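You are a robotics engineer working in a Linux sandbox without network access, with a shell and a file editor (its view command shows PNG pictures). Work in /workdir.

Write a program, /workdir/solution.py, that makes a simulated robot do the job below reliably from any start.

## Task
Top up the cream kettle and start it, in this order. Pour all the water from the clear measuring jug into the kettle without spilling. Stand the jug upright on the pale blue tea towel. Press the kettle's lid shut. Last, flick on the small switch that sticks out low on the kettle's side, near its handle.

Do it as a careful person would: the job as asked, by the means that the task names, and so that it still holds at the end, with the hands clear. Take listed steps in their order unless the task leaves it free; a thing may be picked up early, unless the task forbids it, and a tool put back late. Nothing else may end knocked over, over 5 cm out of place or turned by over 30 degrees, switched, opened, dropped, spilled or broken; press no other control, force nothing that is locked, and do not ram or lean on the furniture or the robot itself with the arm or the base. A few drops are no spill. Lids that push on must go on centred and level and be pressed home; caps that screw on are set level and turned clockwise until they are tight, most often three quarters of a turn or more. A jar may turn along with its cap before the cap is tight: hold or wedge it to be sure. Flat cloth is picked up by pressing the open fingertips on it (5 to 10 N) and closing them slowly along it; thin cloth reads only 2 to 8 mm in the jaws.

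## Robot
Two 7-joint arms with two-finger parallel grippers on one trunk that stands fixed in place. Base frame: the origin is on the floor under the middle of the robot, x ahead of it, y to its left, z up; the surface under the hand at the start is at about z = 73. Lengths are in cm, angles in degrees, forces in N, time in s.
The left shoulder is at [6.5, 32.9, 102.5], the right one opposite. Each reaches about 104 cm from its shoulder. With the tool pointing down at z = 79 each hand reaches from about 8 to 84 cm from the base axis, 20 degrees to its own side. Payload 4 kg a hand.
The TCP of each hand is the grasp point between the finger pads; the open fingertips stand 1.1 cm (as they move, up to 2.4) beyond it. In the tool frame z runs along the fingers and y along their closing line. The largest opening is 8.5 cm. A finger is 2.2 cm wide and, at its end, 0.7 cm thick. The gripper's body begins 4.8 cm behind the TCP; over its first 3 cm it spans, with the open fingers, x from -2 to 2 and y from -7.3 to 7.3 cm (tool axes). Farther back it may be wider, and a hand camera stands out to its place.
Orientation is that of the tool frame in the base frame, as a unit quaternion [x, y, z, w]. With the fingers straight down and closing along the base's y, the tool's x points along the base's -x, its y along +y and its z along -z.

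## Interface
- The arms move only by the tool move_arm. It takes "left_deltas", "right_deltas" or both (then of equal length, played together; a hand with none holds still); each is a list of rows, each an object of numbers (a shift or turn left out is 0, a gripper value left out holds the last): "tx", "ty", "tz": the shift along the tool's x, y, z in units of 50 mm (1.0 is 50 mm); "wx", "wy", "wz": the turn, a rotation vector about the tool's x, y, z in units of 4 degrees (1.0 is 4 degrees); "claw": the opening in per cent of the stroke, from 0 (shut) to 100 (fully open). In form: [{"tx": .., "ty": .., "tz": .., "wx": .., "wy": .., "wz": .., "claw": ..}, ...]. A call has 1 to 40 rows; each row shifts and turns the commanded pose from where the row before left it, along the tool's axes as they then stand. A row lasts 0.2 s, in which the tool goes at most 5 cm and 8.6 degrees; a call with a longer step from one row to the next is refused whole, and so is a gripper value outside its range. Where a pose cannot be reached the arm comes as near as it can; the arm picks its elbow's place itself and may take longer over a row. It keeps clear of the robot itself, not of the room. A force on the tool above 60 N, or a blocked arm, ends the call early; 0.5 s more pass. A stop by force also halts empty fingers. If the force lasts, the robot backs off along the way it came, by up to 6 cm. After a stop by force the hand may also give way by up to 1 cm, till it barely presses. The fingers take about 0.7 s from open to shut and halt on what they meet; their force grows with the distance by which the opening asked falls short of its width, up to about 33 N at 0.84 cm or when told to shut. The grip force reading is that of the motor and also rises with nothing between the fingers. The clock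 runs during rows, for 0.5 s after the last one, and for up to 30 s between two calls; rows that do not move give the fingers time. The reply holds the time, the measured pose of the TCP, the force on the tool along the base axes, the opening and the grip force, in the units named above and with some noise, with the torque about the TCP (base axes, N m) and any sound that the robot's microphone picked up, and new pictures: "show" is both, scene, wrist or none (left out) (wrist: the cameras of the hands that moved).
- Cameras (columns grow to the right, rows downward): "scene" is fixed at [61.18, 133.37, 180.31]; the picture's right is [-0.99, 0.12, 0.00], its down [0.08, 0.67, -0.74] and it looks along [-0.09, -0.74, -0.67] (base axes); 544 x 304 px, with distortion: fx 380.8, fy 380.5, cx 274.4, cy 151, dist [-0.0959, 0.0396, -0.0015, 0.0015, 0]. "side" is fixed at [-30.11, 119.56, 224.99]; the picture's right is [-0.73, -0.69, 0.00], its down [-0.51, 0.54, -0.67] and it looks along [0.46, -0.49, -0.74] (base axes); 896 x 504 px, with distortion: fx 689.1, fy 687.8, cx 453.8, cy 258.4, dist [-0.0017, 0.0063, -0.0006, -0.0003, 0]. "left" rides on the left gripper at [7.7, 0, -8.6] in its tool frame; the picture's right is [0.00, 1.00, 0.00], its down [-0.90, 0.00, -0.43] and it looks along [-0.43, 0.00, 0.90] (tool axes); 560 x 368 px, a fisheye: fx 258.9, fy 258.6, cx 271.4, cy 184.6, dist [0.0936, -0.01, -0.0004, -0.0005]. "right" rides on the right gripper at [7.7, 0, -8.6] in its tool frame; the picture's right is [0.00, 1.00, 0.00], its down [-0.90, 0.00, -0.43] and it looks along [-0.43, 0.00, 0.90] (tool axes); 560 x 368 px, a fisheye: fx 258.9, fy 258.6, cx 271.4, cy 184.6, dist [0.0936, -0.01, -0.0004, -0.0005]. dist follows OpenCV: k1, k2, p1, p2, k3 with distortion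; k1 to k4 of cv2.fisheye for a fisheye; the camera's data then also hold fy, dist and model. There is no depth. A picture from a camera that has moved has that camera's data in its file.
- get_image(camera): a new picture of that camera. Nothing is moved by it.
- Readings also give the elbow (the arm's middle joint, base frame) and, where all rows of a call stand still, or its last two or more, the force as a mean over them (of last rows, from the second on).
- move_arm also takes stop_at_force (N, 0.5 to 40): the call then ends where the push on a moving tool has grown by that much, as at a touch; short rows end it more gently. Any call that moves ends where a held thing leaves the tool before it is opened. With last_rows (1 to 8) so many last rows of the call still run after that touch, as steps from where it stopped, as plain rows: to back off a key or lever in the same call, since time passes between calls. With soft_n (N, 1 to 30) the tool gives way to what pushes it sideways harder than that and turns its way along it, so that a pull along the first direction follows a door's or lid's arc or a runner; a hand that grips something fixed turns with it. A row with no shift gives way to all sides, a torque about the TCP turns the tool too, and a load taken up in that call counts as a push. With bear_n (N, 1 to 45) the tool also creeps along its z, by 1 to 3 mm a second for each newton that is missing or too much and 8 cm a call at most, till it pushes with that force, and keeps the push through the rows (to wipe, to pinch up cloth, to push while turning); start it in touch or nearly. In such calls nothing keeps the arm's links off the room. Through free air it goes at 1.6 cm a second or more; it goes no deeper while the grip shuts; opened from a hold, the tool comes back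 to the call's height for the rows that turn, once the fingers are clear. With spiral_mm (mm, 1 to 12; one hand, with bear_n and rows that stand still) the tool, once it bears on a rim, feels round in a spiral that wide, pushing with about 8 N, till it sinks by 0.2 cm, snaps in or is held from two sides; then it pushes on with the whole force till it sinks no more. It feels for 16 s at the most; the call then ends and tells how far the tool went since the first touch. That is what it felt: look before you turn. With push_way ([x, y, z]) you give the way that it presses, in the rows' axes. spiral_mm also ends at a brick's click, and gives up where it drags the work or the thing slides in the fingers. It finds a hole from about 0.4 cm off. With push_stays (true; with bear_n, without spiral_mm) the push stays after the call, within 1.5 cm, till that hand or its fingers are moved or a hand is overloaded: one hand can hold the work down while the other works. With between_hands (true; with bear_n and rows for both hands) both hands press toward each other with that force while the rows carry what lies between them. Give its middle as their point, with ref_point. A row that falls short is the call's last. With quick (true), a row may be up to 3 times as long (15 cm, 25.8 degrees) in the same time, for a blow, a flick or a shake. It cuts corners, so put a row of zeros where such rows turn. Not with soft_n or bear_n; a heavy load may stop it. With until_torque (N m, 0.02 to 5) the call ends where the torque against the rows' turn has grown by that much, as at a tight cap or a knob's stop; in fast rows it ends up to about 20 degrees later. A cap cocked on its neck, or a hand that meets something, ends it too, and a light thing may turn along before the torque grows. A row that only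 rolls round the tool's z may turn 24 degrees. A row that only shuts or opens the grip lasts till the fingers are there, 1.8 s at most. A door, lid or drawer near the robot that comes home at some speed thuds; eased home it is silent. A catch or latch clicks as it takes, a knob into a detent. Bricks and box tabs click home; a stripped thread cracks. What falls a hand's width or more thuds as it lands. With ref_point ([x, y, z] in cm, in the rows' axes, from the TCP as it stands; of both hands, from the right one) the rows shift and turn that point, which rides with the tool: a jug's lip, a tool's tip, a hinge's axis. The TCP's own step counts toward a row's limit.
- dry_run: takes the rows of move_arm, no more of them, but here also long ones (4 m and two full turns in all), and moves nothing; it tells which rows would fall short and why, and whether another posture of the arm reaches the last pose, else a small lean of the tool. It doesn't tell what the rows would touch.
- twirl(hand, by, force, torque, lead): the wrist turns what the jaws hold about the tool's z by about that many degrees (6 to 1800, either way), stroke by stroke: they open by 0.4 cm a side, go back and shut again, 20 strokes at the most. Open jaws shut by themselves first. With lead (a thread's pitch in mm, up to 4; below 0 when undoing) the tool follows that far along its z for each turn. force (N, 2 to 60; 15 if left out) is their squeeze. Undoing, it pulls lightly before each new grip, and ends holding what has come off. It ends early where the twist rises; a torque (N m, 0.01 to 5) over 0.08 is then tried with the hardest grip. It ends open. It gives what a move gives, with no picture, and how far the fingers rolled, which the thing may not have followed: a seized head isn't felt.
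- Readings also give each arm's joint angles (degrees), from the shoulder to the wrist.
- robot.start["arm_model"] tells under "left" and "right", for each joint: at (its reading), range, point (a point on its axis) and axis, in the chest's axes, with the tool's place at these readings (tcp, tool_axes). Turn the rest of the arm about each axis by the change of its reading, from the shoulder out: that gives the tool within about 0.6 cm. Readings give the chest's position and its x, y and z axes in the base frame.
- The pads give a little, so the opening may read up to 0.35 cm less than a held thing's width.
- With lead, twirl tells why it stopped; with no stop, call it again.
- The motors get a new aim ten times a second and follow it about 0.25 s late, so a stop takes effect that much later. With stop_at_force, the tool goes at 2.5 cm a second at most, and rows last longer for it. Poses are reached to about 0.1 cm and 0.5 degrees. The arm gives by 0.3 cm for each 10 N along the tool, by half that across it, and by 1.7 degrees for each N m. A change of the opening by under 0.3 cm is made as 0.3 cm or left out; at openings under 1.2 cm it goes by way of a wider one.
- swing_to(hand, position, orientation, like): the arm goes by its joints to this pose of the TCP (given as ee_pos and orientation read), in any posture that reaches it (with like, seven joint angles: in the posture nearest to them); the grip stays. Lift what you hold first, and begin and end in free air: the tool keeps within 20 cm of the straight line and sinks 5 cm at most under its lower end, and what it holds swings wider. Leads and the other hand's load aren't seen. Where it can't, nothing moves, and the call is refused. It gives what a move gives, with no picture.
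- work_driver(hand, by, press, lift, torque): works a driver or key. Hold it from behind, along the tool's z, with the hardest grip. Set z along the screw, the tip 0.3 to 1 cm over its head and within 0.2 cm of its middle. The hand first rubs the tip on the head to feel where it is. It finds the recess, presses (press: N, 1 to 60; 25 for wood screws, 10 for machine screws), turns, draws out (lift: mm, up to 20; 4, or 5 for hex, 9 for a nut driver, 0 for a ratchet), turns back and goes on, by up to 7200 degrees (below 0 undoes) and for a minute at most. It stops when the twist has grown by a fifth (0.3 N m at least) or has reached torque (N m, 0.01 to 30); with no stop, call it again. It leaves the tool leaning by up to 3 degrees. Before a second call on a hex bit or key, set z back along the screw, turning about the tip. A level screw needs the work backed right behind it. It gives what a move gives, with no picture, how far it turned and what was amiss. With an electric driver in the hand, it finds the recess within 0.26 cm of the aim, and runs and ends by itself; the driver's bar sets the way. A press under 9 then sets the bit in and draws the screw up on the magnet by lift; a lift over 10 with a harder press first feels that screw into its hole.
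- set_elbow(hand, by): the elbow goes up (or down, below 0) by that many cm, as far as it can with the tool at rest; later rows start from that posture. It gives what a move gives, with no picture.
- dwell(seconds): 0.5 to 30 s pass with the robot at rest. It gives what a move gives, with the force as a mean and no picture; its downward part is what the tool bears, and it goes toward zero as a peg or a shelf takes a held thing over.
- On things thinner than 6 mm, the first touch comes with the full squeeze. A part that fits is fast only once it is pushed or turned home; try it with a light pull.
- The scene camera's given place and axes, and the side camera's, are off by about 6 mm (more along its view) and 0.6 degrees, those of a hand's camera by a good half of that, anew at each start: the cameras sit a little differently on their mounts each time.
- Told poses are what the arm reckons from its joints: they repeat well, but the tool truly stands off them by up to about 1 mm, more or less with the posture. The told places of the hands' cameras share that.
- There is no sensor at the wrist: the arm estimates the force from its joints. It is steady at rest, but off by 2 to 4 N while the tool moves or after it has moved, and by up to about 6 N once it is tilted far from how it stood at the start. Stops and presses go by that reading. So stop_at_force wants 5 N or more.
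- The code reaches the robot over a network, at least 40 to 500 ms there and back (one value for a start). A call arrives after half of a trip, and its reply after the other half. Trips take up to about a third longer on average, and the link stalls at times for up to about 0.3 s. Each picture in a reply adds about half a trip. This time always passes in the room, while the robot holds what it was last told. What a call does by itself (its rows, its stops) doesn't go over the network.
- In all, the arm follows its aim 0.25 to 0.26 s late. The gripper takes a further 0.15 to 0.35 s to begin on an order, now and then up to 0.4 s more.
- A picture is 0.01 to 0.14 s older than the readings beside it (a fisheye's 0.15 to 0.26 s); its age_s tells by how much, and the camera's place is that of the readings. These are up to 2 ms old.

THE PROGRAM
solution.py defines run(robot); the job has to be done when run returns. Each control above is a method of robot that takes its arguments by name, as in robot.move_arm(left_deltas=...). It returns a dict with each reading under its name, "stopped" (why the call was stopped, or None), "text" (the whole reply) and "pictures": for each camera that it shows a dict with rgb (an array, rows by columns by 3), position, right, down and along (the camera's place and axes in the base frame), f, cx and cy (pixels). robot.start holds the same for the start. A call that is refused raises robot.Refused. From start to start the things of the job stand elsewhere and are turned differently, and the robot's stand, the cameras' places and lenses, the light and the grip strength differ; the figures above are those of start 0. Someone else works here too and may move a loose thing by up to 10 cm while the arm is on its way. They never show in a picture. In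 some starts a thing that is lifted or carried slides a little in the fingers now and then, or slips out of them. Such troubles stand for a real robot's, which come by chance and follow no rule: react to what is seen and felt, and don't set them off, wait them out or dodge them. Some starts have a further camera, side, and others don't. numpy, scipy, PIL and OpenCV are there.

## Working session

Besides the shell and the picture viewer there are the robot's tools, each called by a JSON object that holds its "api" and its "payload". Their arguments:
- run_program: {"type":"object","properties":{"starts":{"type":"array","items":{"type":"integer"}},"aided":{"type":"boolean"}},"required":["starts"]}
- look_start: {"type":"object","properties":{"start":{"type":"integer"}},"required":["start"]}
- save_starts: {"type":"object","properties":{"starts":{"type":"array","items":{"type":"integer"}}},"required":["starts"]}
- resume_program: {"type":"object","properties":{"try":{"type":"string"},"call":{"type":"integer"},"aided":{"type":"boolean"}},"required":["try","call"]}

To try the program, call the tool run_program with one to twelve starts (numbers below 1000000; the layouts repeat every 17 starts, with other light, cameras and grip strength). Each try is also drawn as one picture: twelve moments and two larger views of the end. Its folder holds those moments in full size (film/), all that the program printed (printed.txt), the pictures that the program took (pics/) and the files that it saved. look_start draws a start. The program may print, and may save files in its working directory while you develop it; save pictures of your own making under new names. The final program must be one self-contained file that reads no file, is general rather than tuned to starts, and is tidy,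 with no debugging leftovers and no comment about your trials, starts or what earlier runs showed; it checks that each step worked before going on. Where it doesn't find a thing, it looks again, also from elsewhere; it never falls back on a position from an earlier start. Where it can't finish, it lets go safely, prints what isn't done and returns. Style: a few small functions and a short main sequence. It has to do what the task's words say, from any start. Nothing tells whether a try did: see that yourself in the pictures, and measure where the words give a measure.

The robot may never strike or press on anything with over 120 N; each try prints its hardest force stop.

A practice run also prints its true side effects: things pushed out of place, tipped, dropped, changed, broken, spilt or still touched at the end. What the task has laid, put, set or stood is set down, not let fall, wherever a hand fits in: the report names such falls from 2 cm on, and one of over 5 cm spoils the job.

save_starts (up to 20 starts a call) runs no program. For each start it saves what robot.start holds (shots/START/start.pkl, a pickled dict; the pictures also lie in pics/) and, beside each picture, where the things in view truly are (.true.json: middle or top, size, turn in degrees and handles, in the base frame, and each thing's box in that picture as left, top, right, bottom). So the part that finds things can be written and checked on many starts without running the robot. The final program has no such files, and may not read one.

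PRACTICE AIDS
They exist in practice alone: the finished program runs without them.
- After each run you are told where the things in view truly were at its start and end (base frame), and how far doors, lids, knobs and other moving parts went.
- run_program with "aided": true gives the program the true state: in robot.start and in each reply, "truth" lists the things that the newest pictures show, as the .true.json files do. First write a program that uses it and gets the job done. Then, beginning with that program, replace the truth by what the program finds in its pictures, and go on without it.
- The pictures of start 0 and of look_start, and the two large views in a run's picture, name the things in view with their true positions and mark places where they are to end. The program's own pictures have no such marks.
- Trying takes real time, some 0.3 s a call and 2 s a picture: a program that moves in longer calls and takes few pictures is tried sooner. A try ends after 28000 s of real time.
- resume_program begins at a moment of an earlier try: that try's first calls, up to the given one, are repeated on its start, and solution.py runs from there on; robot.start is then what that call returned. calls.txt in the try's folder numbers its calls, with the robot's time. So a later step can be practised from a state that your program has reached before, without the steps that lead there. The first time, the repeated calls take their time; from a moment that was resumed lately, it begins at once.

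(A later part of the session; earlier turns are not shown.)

```bash
cd /workdir && md5sum solution.py && wc -l solution.py && ls runs | tail -20 && cat solution.py
```

```text
aaec1fcc1e9a890668609b708f736ea4  solution.py
797 solution.py
014_start1735
014_start1736
014_start1737
014_start1738
014_start1739
014_start1740
014_start1741
014_start1742
015_start1743
015_start1744
015_start1745
015_start1746
015_start1747
015_start1748
015_start1749
015_start1750
015_start1751
015_start1752
015_start1753
015_start1754
"""Pour the measuring jug into the kettle, stand it on the towel, shut the lid, switch on.

Lengths are in cm and angles in degrees; poses are 4 x 4 matrices in the base frame.
The frames of the jug and of the kettle lie on the table under their axis, x toward the handle.
"""
from collections import namedtuple

import numpy as np
from scipy import ndimage
from scipy.spatial.transform import Rotation

X, Y, Z = np.eye(3)
TABLE = 73.0


class Trouble(Exception):
    """A step did not work out."""


# ---------------------------------------------------------------- geometry

def unit(v):
    return np.asarray(v, float) / np.linalg.norm(v, axis=-1, keepdims=True)


def heading(angle):
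    a = np.radians(angle)
    return np.stack([np.cos(a), np.sin(a), 0 * a], -1)


def azimuth(v):
    return np.degrees(np.arctan2(v[1], v[0]))


def wrap(angle):
    return (angle + 180) % 360 - 180


def pose(place=(0, 0, 0), turn=(0, 0, 0)):
    """The pose with this origin and this rotation vector."""
    T = np.eye(4)
    T[:3, :3] = Rotation.from_rotvec(turn, degrees=True).as_matrix()
    T[:3, 3] = place
    return T


def turn_of(T):
    return Rotation.from_matrix(T[:3, :3]).as_rotvec(degrees=True)


def apply(T, points):
    return np.asarray(points, float) @ T[:3, :3].T + T[:3, 3]


def raised(T, by):
    return pose(Z * by) @ T


def backed(T, by):
    return T @ pose(-Z * by)


def pointing(place, course, pitch, roll=0):
    """A tool pose that points along a course, pitched down; with no roll the camera is on top."""
    return pose(place, Z * course) @ pose(turn=Y * (90 + pitch)) @ pose(turn=Z * (180 + roll))


def apart(A, B):
    """The distance and the angle between two poses."""
    return np.linalg.norm(A[:3, 3] - B[:3, 3]), np.linalg.norm(turn_of(np.linalg.inv(A) @ B))


def agree(A, B, cm, degrees):
    distance, angle = apart(A, B)
    return distance <= cm and angle <= degrees


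def eased(steps):
    """Fractions of a way that starts and ends gently, its longest step 1 / steps."""
    n = max(1, int(np.ceil(steps * np.pi / 2)))
    return (1 - np.cos(np.pi * np.arange(1, n + 1) / n)) / 2


def line(A, B, cm=4.5, degrees=8.0):
    distance, angle = apart(A, B)
    shift, turn = B[:3, 3] - A[:3, 3], turn_of(np.linalg.inv(A) @ B)
    return [pose(shift * u) @ A @ pose(turn=turn * u) for u in eased(max(distance / cm, angle / degrees))]


# ---------------------------------------------------------------- the arms

SHOULDER = np.array([6.0, 33.0, 102.5])
UPPER_ARM, FOREARM, HAND = 42.1, 31.4, 31.0
FINGERTIP = 2.4
CAMERA_PLACE, CAMERA_DIP = np.array([7.7, 0, -8.6]), 25.5
SIGHT_AXES = unit([np.cross(CAMERA_PLACE, Y), Y, -CAMERA_PLACE])  # across and along the camera's line to the TCP
MIRROR = np.diag([1.0, -1, 1, 1])
CLEAR = 114  # the height from which the empty hand may swing freely


def wrist_of(T):
    return apply(T, -Z * HAND) - SHOULDER


def posture(T, bend=1):
    """The left arm's joint angles for a tool pose, with the elbow up and the wrist bent this way."""
    wrist = wrist_of(T)
    span = np.clip(np.linalg.norm(wrist), 15, UPPER_ARM + FOREARM - 0.1)
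    rise = np.arccos((UPPER_ARM ** 2 + span ** 2 - FOREARM ** 2) / (2 * UPPER_ARM * span))
    q2 = np.degrees(np.arccos(unit(wrist)[2]) - rise)
    q4 = np.degrees(np.arccos((span ** 2 - UPPER_ARM ** 2 - FOREARM ** 2) / (2 * UPPER_ARM * FOREARM)))
    M = pose(turn=-Y * (q2 + q4)) @ pose(turn=-Z * azimuth(wrist)) @ T @ pose(turn=Z * 180)
    q5, q6, q7 = azimuth(bend * M[:, 2]), np.degrees(np.arccos(np.clip(M[2, 2], -1, 1))), 180 - azimuth(bend * M[2])
    return np.array([-azimuth(wrist), q2, 0, q4, q5, bend * q6, wrap(q7)])


def tool_pose(joints):
    """The left hand's pose at these joint angles, with the elbow up."""
    q1, q2, _, q4, q5, q6, q7 = joints
    elbow = pose(SHOULDER, -Z * q1) @ pose(turn=Y * q2) @ pose(Z * UPPER_ARM, Y * q4)
    return elbow @ pose(Z * FOREARM, Z * q5) @ pose(turn=Y * q6) @ pose(Z * HAND, Z * (q7 + 180))


def slack(path):
    """Roughly how many cm the left arm has to spare at the worst of these tool poses."""
    def spare(T):
        wrist = wrist_of(T)
        span = np.linalg.norm(wrist)
        return min(span - 25.5, 72 - span, (115 - abs(posture(T)[5])) / 3, 53 - wrist[1], wrist[0] + 14)
    return min(map(spare, path))


def sweep(A, B, cm=3.0, degrees=5.0):
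    """A way for the left hand that leads the wrist round the shoulder instead of past it."""
    a, b = wrist_of(A), wrist_of(B)
    ends = np.array([[np.hypot(*w[:2]), azimuth(w), w[2]] for w in (a, b)])
    turn = turn_of(B @ np.linalg.inv(A))

    def at(u):
        radius, angle, height = ends[0] + u * (ends[1] - ends[0])
        T = pose(turn=turn * u) @ A
        T[:3, 3] = SHOULDER + radius * heading(angle) + height * Z + HAND * T[:3, 2]
        return T
    longest = max(apart(at(u), at(u + 0.1))[0] for u in np.arange(0, 1, 0.1))
    return [at(u) for u in eased(max(10 * longest / cm, np.linalg.norm(turn) / degrees))]


def viewpoint(target, course, dip, distance):
    """The tool pose whose camera looks at a target from this distance."""
    sight = heading(course) * np.cos(np.radians(dip)) - Z * np.sin(np.radians(dip))
    return pointing(target - sight * distance, course, dip - CAMERA_DIP) @ pose(-CAMERA_PLACE)


def overhead(T):
    """A pose in the free air above this one, drawn in toward the shoulder where the reach is short."""
    above = raised(T, max(0, CLEAR - T[2, 3]))
    while slack([above]) < 1 and np.hypot(*wrist_of(above)[:2]) > 35:
        above = pose(-2 * heading(azimuth(wrist_of(above)))) @ above
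    return above


def wrist_flip(start, end):
    """Joint angles between two postures of opposite bend, by way of a high one with the wrist straight."""
    middle = (start + end) / 2
    straight = np.array([np.clip(middle[0], -40, -10), 10, 0, 95, middle[4], 0, middle[6]])
    return (start + straight) / 2, straight, (straight + end) / 2


class Arm:
    """One arm: moves it along lists of tool poses and keeps its latest readings."""

    def __init__(self, robot, side):
        self.robot, self.side = robot, side
        self.skew = np.eye(4)  # how things seem moved against the hand, as its camera sits off its told place
        self.read(robot.start)
        self.aim = self.pose

    def read(self, reply):
        turn = Rotation.from_quat(reply[self.side + "_orientation"]).as_rotvec(degrees=True)
        self.pose = pose(reply[self.side + "_ee_pos"], turn)
        self.joints = np.array(reply[self.side + "_joint angles"])
        self.gap, self.stopped = reply[self.side + "_finger_gap"], reply.get("stopped")

    def rows(self, path, claw):
        steps = [np.linalg.inv(A) @ B for A, B in zip([self.aim] + path, path)]
        rows = [dict(zip(("tx", "ty", "tz", "wx", "wy", "wz"), np.r_[S[:3, 3] / 5, turn_of(S) / 4].tolist()))
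                for S in steps]
        return rows if claw is None else [dict(row, claw=claw) for row in rows]

    def feel(self, path, claw=None, **options):
        """Follow the path and tell whether something stopped the hand on its way."""
        for first in range(0, len(path), 40):
            part = path[first:first + 40]
            self.read(self.robot.move_arm(**{self.side + "_deltas": self.rows(part, claw)}, **options))
            self.aim = self.pose if self.stopped else part[-1]
            if self.stopped:
                return True
        return False

    def check_arrival(self):
        if self.stopped or not agree(self.pose, self.aim, 1.0, 3.5):
            self.aim = self.pose
            raise Trouble(self.stopped or f"the {self.side} hand did not reach its pose")

    def follow(self, path, claw=None):
        self.feel(path, claw)
        self.check_arrival()

    def go(self, T, cm=4.5, claw=None):
        self.follow(line(self.aim, T, cm), claw)

    def touch(self, T, force):
        """Creep toward a pose and tell whether the hand met something with this force."""
        return self.feel(line(self.aim, T, 0.4), stop_at_force=force)

    def grip(self, claw):
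        self.feel([self.aim] * 6, claw)

    def swing(self, T, like=None):
        """Go by the joints, through free air, to a pose."""
        if like is None:
            like = posture(T if self.side == "left" else MIRROR @ T @ MIRROR)
        quaternion = Rotation.from_matrix(T[:3, :3]).as_quat()
        try:
            self.read(self.robot.swing_to(hand=self.side, position=T[:3, 3].tolist(),
                                          orientation=quaternion.tolist(), like=list(map(float, like))))
        except self.robot.Refused as refusal:
            raise Trouble(str(refusal)) from refusal
        self.aim = T
        self.check_arrival()

    def travel(self, T, bend=1):
        """Take the empty left hand to a pose by way of the free air above the things."""
        if self.aim[2, 3] < CLEAR - 1:
            self.go(overhead(self.aim))
        like = posture(overhead(T), bend)
        if self.joints[5] * bend < 0:
            for joints in wrist_flip(self.joints, like):
                self.swing(tool_pose(joints), joints)
        self.swing(overhead(T), like)
        if T[2, 3] < CLEAR:
            self.go(T)

    def lift_elbow(self):
        self.read(self.robot.set_elbow(hand=self.side, by=25))

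    def look(self):
        return View(self.robot.get_image(camera=self.side)["pictures"][self.side], self.pose, self.skew)

    def look_from(self, T):
        self.travel(T)
        if self.gap < 8.3:
            self.grip(100)
        return self.look()


# ---------------------------------------------------------------- matching outlines to pictures

def saturated(field, grains):
    """A field in which whatever stands well out of the picture's grain counts about alike."""
    return field / (abs(field) + grains * max(np.median(abs(field[field != 0])), 0.05))


def placed(poses, points):
    """Points of a thing's own frame in the base frame, for each of its poses."""
    flat = points.reshape(-1, 3) @ poses[:, :3, :3].transpose(0, 2, 1) + poses[:, None, :3, 3]
    return flat.reshape(len(poses), *points.shape)


class View:
    """A hand camera's picture with its thin bright lines and its edges, as fields of doubled directions."""

    def __init__(self, picture, tool, skew):
        told = np.r_[np.transpose([picture[key] for key in ("right", "down", "along", "position")]), [[0, 0, 0, 1]]]
        self.picture, self.tool = picture, tool
        self.camera = tool @ np.linalg.inv(tool @ skew) @ told
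        self.grey = picture["rgb"].mean(2)
        dx, dy, dxx, dxy, dyy = (ndimage.gaussian_filter(self.grey, 1.1, order)
                                 for order in ((0, 1), (1, 0), (0, 2), (1, 1), (2, 0)))
        bend, slope = dyy - dxx - 2j * dxy, dx + 1j * dy
        ridge = np.clip(-dxx - dyy, 0, abs(bend))
        self.fields = {("lines", 0): saturated(ridge * np.exp(1j * np.angle(bend)), 3),
                       ("edges", 0): saturated(slope * np.exp(1j * np.angle(slope)), 5)}

    def pixels(self, points):
        """Where points of the base frame are in the fisheye picture, as column + 1j * row."""
        x, y, z = np.moveaxis(apply(np.linalg.inv(self.camera), points), -1, 0)
        lens, aside = self.picture, np.hypot(x, y) + 1e-9
        angle = np.arctan2(aside, z)
        scale = angle / aside * np.polyval([*lens["dist"][::-1], 1], angle ** 2)
        return lens["cx"] + lens["f"] * scale * x + 1j * (lens["cy"] + lens["fy"] * scale * y)

    def brightness(self, points):
        at = self.pixels(points)
        return ndimage.map_coordinates(self.grey, [at.imag, at.real], order=1, mode="nearest")

    def support(self, outline, poses, slop=0):
        """How well the picture bears out an outline, give or take slop cm, at each pose: about 0 to 1."""
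        votes = []
        for kind, pieces in outline.items():
            points = placed(poses, pieces)
            distance = np.linalg.norm(points[len(poses) // 2] - self.camera[:3, 3], axis=-1).mean()
            blur = np.ceil(slop * self.picture["f"] / distance)
            if (kind, blur) not in self.fields:
                self.fields[kind, blur] = ndimage.gaussian_filter(self.fields[kind, 0], blur)
            ends = self.pixels(points)
            middle, along = ends.mean(-1), ends[..., 1] - ends[..., 0] + 1e-9
            found = ndimage.map_coordinates(self.fields[kind, blur], [middle.imag, middle.real], order=1)
            votes.append(-(found * along.conj() / along).real)
        return np.concatenate(votes, 1).mean(1)


def grid(*axes):
    return np.stack(np.meshgrid(*axes, indexing="ij"), -1).reshape(-1, len(axes))


def span(reach, step):
    return np.arange(-round(reach / step), round(reach / step) + 1) * float(step)


def poses(places, turns):
    T = np.tile(np.eye(4), (len(places), 1, 1))
    T[:, :3, :3], T[:, :3, 3] = Rotation.from_rotvec(turns, degrees=True).as_matrix(), places
    return T


def on_table(numbers):
    """The upright poses for rows of x, y and turn."""
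    return poses(numbers * [1, 1, 0] + Z * TABLE, numbers * Z)


def climb(score, best, steps):
    """The nearest peak of a score of several numbers, and its height."""
    moves = grid(*[(0, -1, 1)] * len(best)) * steps
    for size in (1, 1 / 2, 1 / 4, 1 / 8):
        for _ in range(12):
            scores = score(best + size * moves)
            best = best + size * moves[scores.argmax()]
            if scores.argmax() == 0:
                break
    return best, scores.max()


def peaks(score, middle, reach, steps, count):
    """The best few numbers of a grid that are not each other's neighbours; score takes them and a slop."""
    trials = middle + grid(*map(span, reach, steps))
    scores = np.concatenate([score(part, steps[0] / 2) for part in np.array_split(trials, len(trials) // 500 + 1)])
    found = []
    while len(found) < count and scores.max() > -np.inf:
        found.append(trials[scores.argmax()])
        scores[(abs(trials - found[-1]) <= 3.5 * np.asarray(steps)).all(1)] = -np.inf
    return found


def match(score, middle, reach, steps, count=6):
    """The best numbers within reach of the middle and their score, searched on a grid and then finely."""
    starts = [climb(lambda p: score(p, steps[0] / 2), start, np.divide(steps, 2))[0]
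              for start in peaks(score, middle, reach, steps, count)]
    return max((climb(lambda p: score(p, 0), start, np.divide(steps, 3)) for start in starts), key=lambda r: r[1])


# ---------------------------------------------------------------- the things and how they are found

# A thing's rings look alike at any turn and serve to spot it; its whole outline gives its pose.
< truncated lines 388-473 >
...ace."""
    def skews(numbers):
        return skew @ poses(0 * numbers[:, :3], numbers[:, :2] @ SIGHT_AXES[:2])

    def score(numbers, slop):
        places = poses(numbers[:, 2:] @ [X, Y], 0 * numbers[:, :3]) @ kettle
        seeming = [view.tool @ skews(numbers) @ np.linalg.inv(view.tool) @ places for view in views]
        return np.mean([view.support(OPEN_KETTLE.outline, T, slop) for view, T in zip(views, seeming)], 0)
    numbers, support = match(score, np.zeros(4), [1.2, 1.2, 1.6, 1.6], [0.4] * 4)
    return skews(numbers[None])[0] if support > 0.4 else skew


def calibrate(arm):
    """Find how the left camera sits off its told place."""
    views = [arm.look_from(LOOKOUTS[1]), arm.look_from(LOOKOUTS[0])]
    skew, kettle = camera_shift(views), find(views[:1], OPEN_KETTLE, WORK_AREA, 46)
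    arm.skew = skew if kettle is None else camera_tilt(views, skew, kettle)


def survey(arm, *things):
    """Look over the table with the empty left hand, from new places as long as a thing is missing."""
    for turn in (0, -15, 10, -35):
        views = [arm.look_from(pose(SHOULDER, Z * turn) @ pose(-SHOULDER) @ lookout) for lookout in LOOKOUTS]
        found = [find(views, thing, WORK_AREA, 46, 0.22) for thing in things]
        missing = [thing.name for thing, place in zip(things, found) if place is None]
        if not missing:
            return found
    raise Trouble(f"{missing[0]} was not found")


def confirm(arm, thing, place, cm, degrees):
    """The pose of a thing as the hand's camera sees it now, which has to be about the one expected."""
    seen = find([arm.look()], thing, place)
    if seen is None or not agree(seen, place, cm, degrees):
        raise Trouble(f"{thing.name} is not where it was")
    return seen


def find_towel(arm):
    """The middle of the pale square of cloth, looked for with the right hand's camera."""
    def score(numbers, slop):
        inner, hem, outer = -np.diff(np.moveaxis(view.brightness(placed(on_table(numbers), TOWEL_HEMS)), 2, 0), axis=0)
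        sides = (hem / (abs(hem) + abs(inner) + abs(outer) + 1)).mean(2)
        return (sides.mean(1) + sides.min(1)) / 2
    for lookout in RIGHT_LOOKOUTS:
        if not agree(arm.aim, lookout, 1, 1):
            arm.swing(lookout)
        view = arm.look()
        numbers, support = match(score, np.array([55, -10, 0]), [28, 36, 45], [2, 2, 9])
        if support > 0.55:
            return np.r_[numbers[:2], TABLE + 0.3]
    raise Trouble("the towel was not found")


# ---------------------------------------------------------------- taking the jug

# Tool poses in the jug's frame. One finger goes through the handle, so the jug cannot swing out of the grip.
HOLD = pose(JUG_BAR, Y * 2.5) @ backed(pointing((0, 0, 0), -90, 25), 1)
OPEN_HOLD = pose(X * 0.5) @ HOLD
READY = backed(OPEN_HOLD, 7)
HOVER = viewpoint(np.array([9.5, 4, 14.5]), -90, 70, 33)
PINCHES = [(lean, pointing([9.4, 0, 11.8], 0, 90 - lean, roll)) for roll in (0, 180) for lean in (0, 14)]
CARRY = 36.5  # the height of the jug's foot that clears the open lid

# The hand as balls: their middles in the tool frame and their radii.
HAND_BALLS = np.array([[0, 3, 0, 2], [0, -3, 0, 2], [0, 5, -6, 2.3], [0, -5, -6, 2.3],
                       [8, 0, -10, 3], [-4.4, 0, -10, 2.3], [6.4, 4.3, -15, 3], [6.4, -4.3, -15, 3],
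                       [0, 0, -20, 4.5], [0, 0, -30, 4.5]])


def room(path, kettle):
    """How many cm the hand keeps off the kettle at the worst of these poses."""
    offsets = placed(np.array(path), HAND_BALLS[:, :3]) - kettle[:3, 3]
    return (np.linalg.norm(offsets[..., :2], axis=-1) - HAND_BALLS[:, 3]).min() - 8


def turning(jug, by, pinch):
    return [jug @ pose(turn=Z * by * u) @ pinch for u in np.r_[0, eased(abs(by) / 7)]]


def plan_turn(jug, kettle):
    """How far to turn the jug on its spot so that its handle can be taken, and with which pinch."""
    def grasp_cost(by):
        hover, ready, hold = (jug @ pose(turn=Z * by) @ T for T in (HOVER, READY, HOLD))
        aslant = wrap(azimuth(hold[:, 2]) - azimuth(wrist_of(hold)) + 80)
        spare = min(slack([hover, ready, hold, raised(hold, 26)]), room([ready, hold], kettle) + 2,
                    (62 - abs(aslant)) / 4)
        return 4 * max(0, (4 if by else 1) - spare) + abs(by) / 30

    def turn_cost(by, pinch):
        path = turning(jug, by, pinch)
        path = path[::3] + [path[-1], raised(path[-1], 10)]
        rolls = np.unwrap([posture(T)[6] for T in path], period=360)
        spare = min(slack(path + [raised(path[0], 10)]), room(path, kettle), (172 - abs(rolls).max()) / 3)
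        return 1 + 4 * max(0, 2 - spare)
    turns = sorted((by for by in range(-240, 241, 10) if by), key=grasp_cost)[:12]
    options = [(grasp_cost(by) + turn_cost(by, pinch) + lean / 30, by, pinch)
               for by in turns for lean, pinch in PINCHES]
    return min([(grasp_cost(0), 0, None)] + options, key=lambda option: option[0])[1:]


def approach(arm, jug, far, near, bend, claw):
    """Bring the open fingers up to the jug, with a look from far and a look from near."""
    arm.travel(jug @ far, bend)
    jug = confirm(arm, JUG, jug, 2, 8)
    arm.go(jug @ near, claw=claw)
    confirm(arm, JUG, jug, 0.8, 16)
    return jug


def turn_jug(arm, jug, by, pinch):
    """Pinch the handle from above and lead it round, with the jug standing on the table."""
    jug = approach(arm, jug, raised(pinch, 20), raised(pinch, 7), 1, 70)
    if arm.touch(jug @ pinch, 10):
        raise Trouble("the fingers came down on the jug")
    arm.grip(0)
    if not 1.8 < arm.gap < 2.6:
        raise Trouble("the fingers missed the jug's handle")
    arm.follow(turning(jug, by, pinch))
    arm.grip(70)
    arm.go(raised(arm.aim, 10))
    return confirm(arm, JUG, jug @ pose(turn=Z * by), 5, 40)


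def holds_jug(arm):
    return 0.6 < arm.gap < 1.6


def take_jug(arm, jug, kettle):
    """Lift the jug by its handle, and tell where it stood."""
    for _ in range(3):
        by, pinch = plan_turn(jug, kettle)
        if not by:
            break
        jug = turn_jug(arm, jug, by, pinch)
    jug = approach(arm, jug, HOVER, READY, -1, 40)
    arm.go(jug @ OPEN_HOLD, 2)
    arm.follow(line(arm.aim, jug @ HOLD, 0.2) + [jug @ HOLD] * 4, 0)
    if not holds_jug(arm) or arm.feel(line(arm.aim, raised(arm.aim, 3), 1)) or not holds_jug(arm):
        arm.touch(jug @ HOLD, 6)
        release(arm, jug)
        raise Trouble("the jug is not in the hand")
    return jug


# ---------------------------------------------------------------- pouring and setting down

def in_hand(arm):
    """The tool's pose in the frame of the jug, which may have slid and swung between the fingers.

    Where three looks cannot make the jug out, it is taken to sit as it was gripped.
    """
    def slid(numbers):
        return poses(JUG_BAR + numbers[:, :2] @ [Y, Z], numbers[:, 2:] * X) @ pose(-JUG_BAR)
    for _ in range(3):
        if not holds_jug(arm):
            raise Trouble("the jug has slipped out of the hand")
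        view, jug = arm.look(), arm.pose @ np.linalg.inv(HOLD)
        numbers, support = match(lambda p, slop: view.support(JUG.outline, jug @ slid(p), slop),
                                 np.array([0, -0.8, 10]), [1.5, 1.8, 22], [0.3, 0.3, 2])
        if support > 0.22:
            return np.linalg.inv(slid(numbers[None])[0]) @ HOLD
        arm.go(jug @ pose(turn=-10 * Z) @ HOLD)
    return HOLD


def pouring(kettle, tilt):
    """The jug's pose at this tilt: its lip sinks toward the mouth and pours toward the open lid."""
    height = np.interp(tilt, [0, 20, 30, 40, 50, 60, 80], [CARRY + JUG_LIP[2] - MOUTH, 19, 12.5, 8.5, 6, 4.5, 2.5])
    return kettle @ pose([-1.5, 0, MOUTH + height], Z * 188) @ pose(turn=-Y * tilt) @ pose(-JUG_LIP)


def carry_to_kettle(arm, kettle):
    """Carry the jug up beside the kettle and take a fresh look at where that stands."""
    arm.go(raised(arm.aim, 23), 3)
    course = azimuth(kettle[:3, 3] - SHOULDER)
    for turn, distance in ((45, 32), (30, 30), (55, 26)):
        beside = pose(apply(kettle, Z * CARRY) - distance * heading(course + 5), Z * (course + turn))
        arm.follow(sweep(arm.aim, beside @ HOLD))
        seen = find([arm.look()], OPEN_KETTLE, kettle)
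        if seen is not None:
            return seen
    raise Trouble("the kettle was not found")


def tint(arm):
    """How blue-green the bottom of the jug in the hand looks."""
    view = arm.look()
    at = view.pixels(apply(arm.pose @ np.linalg.inv(HOLD), grid(span(1.5, 0.1) - 1.5, span(2, 0.1) - 0.5, [2])))
    red, green, blue = view.picture["rgb"][at.imag.astype(int), at.real.astype(int)].mean(0)
    return (green + blue) / (2 * red)


def pour(arm, kettle):
    """Tip the jug slowly till it is past level, let it drain, right it, and see that the water's tint is gone."""
    held = in_hand(arm)
    arm.follow(sweep(arm.aim, pouring(kettle, 0) @ held))
    filled = tint(arm)
    for _ in range(2):
        for tilts in (45 * eased(18), range(46, 76), [*range(76, 106)] + [105] * 5, 105 - 105 * eased(26)):
            arm.follow([pouring(kettle, tilt) @ held for tilt in tilts])
            if not holds_jug(arm):
                raise Trouble("the jug has slipped out of the hand")
        if tint(arm) < 0.994 * filled:
            return
    raise Trouble("the water is still in the jug")


def release(arm, jug):
    """Open the fingers, bring them well under the top of the handle and draw them out."""
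    aside = pose(0.5 * jug[:3, 0]) @ arm.aim
    arm.follow(line(arm.aim, aside, 0.2) + [aside] * 3, 40)
    arm.go(raised(aside, min(0, (jug @ HOLD)[2, 3] - aside[2, 3])), 1)
    arm.go(backed(arm.aim, 12), 2)


def set_down(arm, place):
    """Carry the jug over a place, lower it till it stands and let go."""
    arm.follow(sweep(arm.aim, raised(place, CARRY) @ HOLD, 4, 7))
    arm.go(raised(place, 18) @ HOLD)
    arm.lift_elbow()
    held = in_hand(arm)
    lean = max(0, 13 + np.degrees(np.arcsin(held[2, 2])))  # what is left of a swing if the wrist is to stay up
    standing = place @ pose(Z * JUG_FOOT * np.sin(np.radians(lean)), X * lean) @ held
    arm.go(raised(standing, 4.5))
    for _ in range(3):
        arm.touch(raised(standing, -1.8), 6)
        if arm.pose[2, 3] < standing[2, 3] + 1.2:
            break
    else:
        raise Trouble("the jug does not come down to the table")
    release(arm, place)


def stand_on_towel(left, right):
    towel = find_towel(right)
    right.swing(pointing([36, -52, 119], -115, 90))
    place = pose(towel, Z * (azimuth(towel - SHOULDER) + 70))
    set_down(left, place)
    for view_from in (left.aim, pose(4 * Z + 5 * place[:3, 0]) @ left.aim, place @ HOVER):
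        left.go(view_from)
        jug = find([left.look()], JUG, place, 6, 0.26)
        if jug is not None and apart(jug, place)[0] < 8:
            return left.go(place @ HOVER)
    raise Trouble("the jug is not seen standing on the towel")


# ---------------------------------------------------------------- the lid and the switch

def over_kettle(kettle):
    return viewpoint(apply(kettle, Z * MOUTH), azimuth(kettle[:3, 3] - SHOULDER), 75, 32)


def at_knob(kettle, angle, off):
    """The pose with the shut fingertips this far off the lid's knob when the lid is open by this angle."""
    tips = apply(kettle @ pose(HINGE, Y * angle), KNOB + Z * off)
    return pointing(tips, azimuth(kettle[:3, 3] - SHOULDER), 60) @ pose([0.5, 0, -FINGERTIP])


def shut_lid(arm, kettle):
    """Lead the lid down along its arc, press it home, and see that it covers the rim."""
    arm.travel(over_kettle(kettle))
    arm.grip(100)
    kettle = confirm(arm, OPEN_KETTLE, kettle, 5, 20)
    arm.go(raised(at_knob(kettle, 82, 3), 8), claw=0)
    arm.go(at_knob(kettle, 82, 3))
    arm.follow([at_knob(kettle, 82, 2)] + [at_knob(kettle, angle, 1.2) for angle in np.linspace(82, 0, 22)])
    pressed = arm.touch(at_knob(kettle, 0, -1.5), 10)
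    arm.go(raised(arm.aim, 6))
    arm.go(over_kettle(kettle), claw=100)
    kettle = confirm(arm, SHUT_KETTLE, kettle, 5, 20)
    if not pressed or arm.look().support(BARE_RIM, kettle[None])[0] > 0.35:
        raise Trouble("the lid is not shut")
    return kettle


def switch_on(arm, kettle):
    """Press the switch down with the shut fingertips and see that its lamp is lit."""
    press = kettle @ SWITCH @ backed(pointing((0, 0, 0), 180, 73, 180), FINGERTIP)
    above = raised(press, 1.5)
    arm.travel(backed(press, 22))
    confirm(arm, SHUT_KETTLE, kettle, 1.2, 6)
    arm.go(backed(above, 7), claw=0)
    arm.go(above)
    arm.touch(raised(press, -1.3), 8)
    arm.go(above)
    arm.go(backed(above, 7))
    paddle = arm.look().brightness(apply(kettle @ SWITCH, grid(span(0.9, 0.1) - 0.3, span(0.7, 0.1), [-0.9])))
    arm.go(backed(press, 30))
    if paddle.max() - np.median(paddle) < 70:
        raise Trouble("the switch's lamp is not lit")


# ---------------------------------------------------------------- the job

def withdraw(arm):
    """Let go of what the fingers touch and draw back from it."""
    if arm.aim[2, 3] < TABLE + 30:
        if 0.3 < arm.gap < 3:
            arm.grip(45)
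        arm.feel(line(arm.aim, backed(arm.aim, 10), 2))
    arm.aim = arm.pose


def persist(step, arm, thing, place, *more):
    """Do a step on a thing; where it fails, draw back, look for the thing afresh and try again."""
    for _ in range(4):
        try:
            return step(arm, place, *more)
        except Trouble as trouble:
            print(f"Trying again: {trouble}")
            withdraw(arm)
            place, = survey(arm, thing)
    return step(arm, place, *more)


def let_go(arm, home):
    """Put the jug back if it is still held, and take the hand clear."""
    try:
        if home is not None and holds_jug(arm):
            arm.go(raised(arm.aim, max(2, TABLE + CARRY - arm.aim[2, 3])), 2)
            set_down(arm, home)
        withdraw(arm)
        arm.go(overhead(arm.aim))
    except (Trouble, arm.robot.Refused) as trouble:
        print(f"The hand could not be taken clear: {trouble}")


def run(robot):
    left, right, home = Arm(robot, "left"), Arm(robot, "right"), None
    to_do = ["pour the water", "stand the jug on the towel", "shut the lid", "switch the kettle on"]
    try:
        right.swing(RIGHT_LOOKOUTS[0])
        calibrate(left)
        jug, kettle = survey(left, JUG, OPEN_KETTLE)
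        home = persist(take_jug, left, JUG, jug, kettle)
        kettle = carry_to_kettle(left, kettle)
        pour(left, kettle)
        to_do.pop(0)
        stand_on_towel(left, right)
        to_do.pop(0)
        kettle = persist(shut_lid, left, SHUT_KETTLE, kettle)
        to_do.pop(0)
        persist(switch_on, left, SHUT_KETTLE, kettle)
        print("Done: the kettle is topped up, shut and switched on, and the jug stands on the towel.")
    except (Trouble, robot.Refused) as trouble:
        let_go(left, home)
        print(f"Stopped because {trouble}. Not done: {', '.join(to_do)}.")
```

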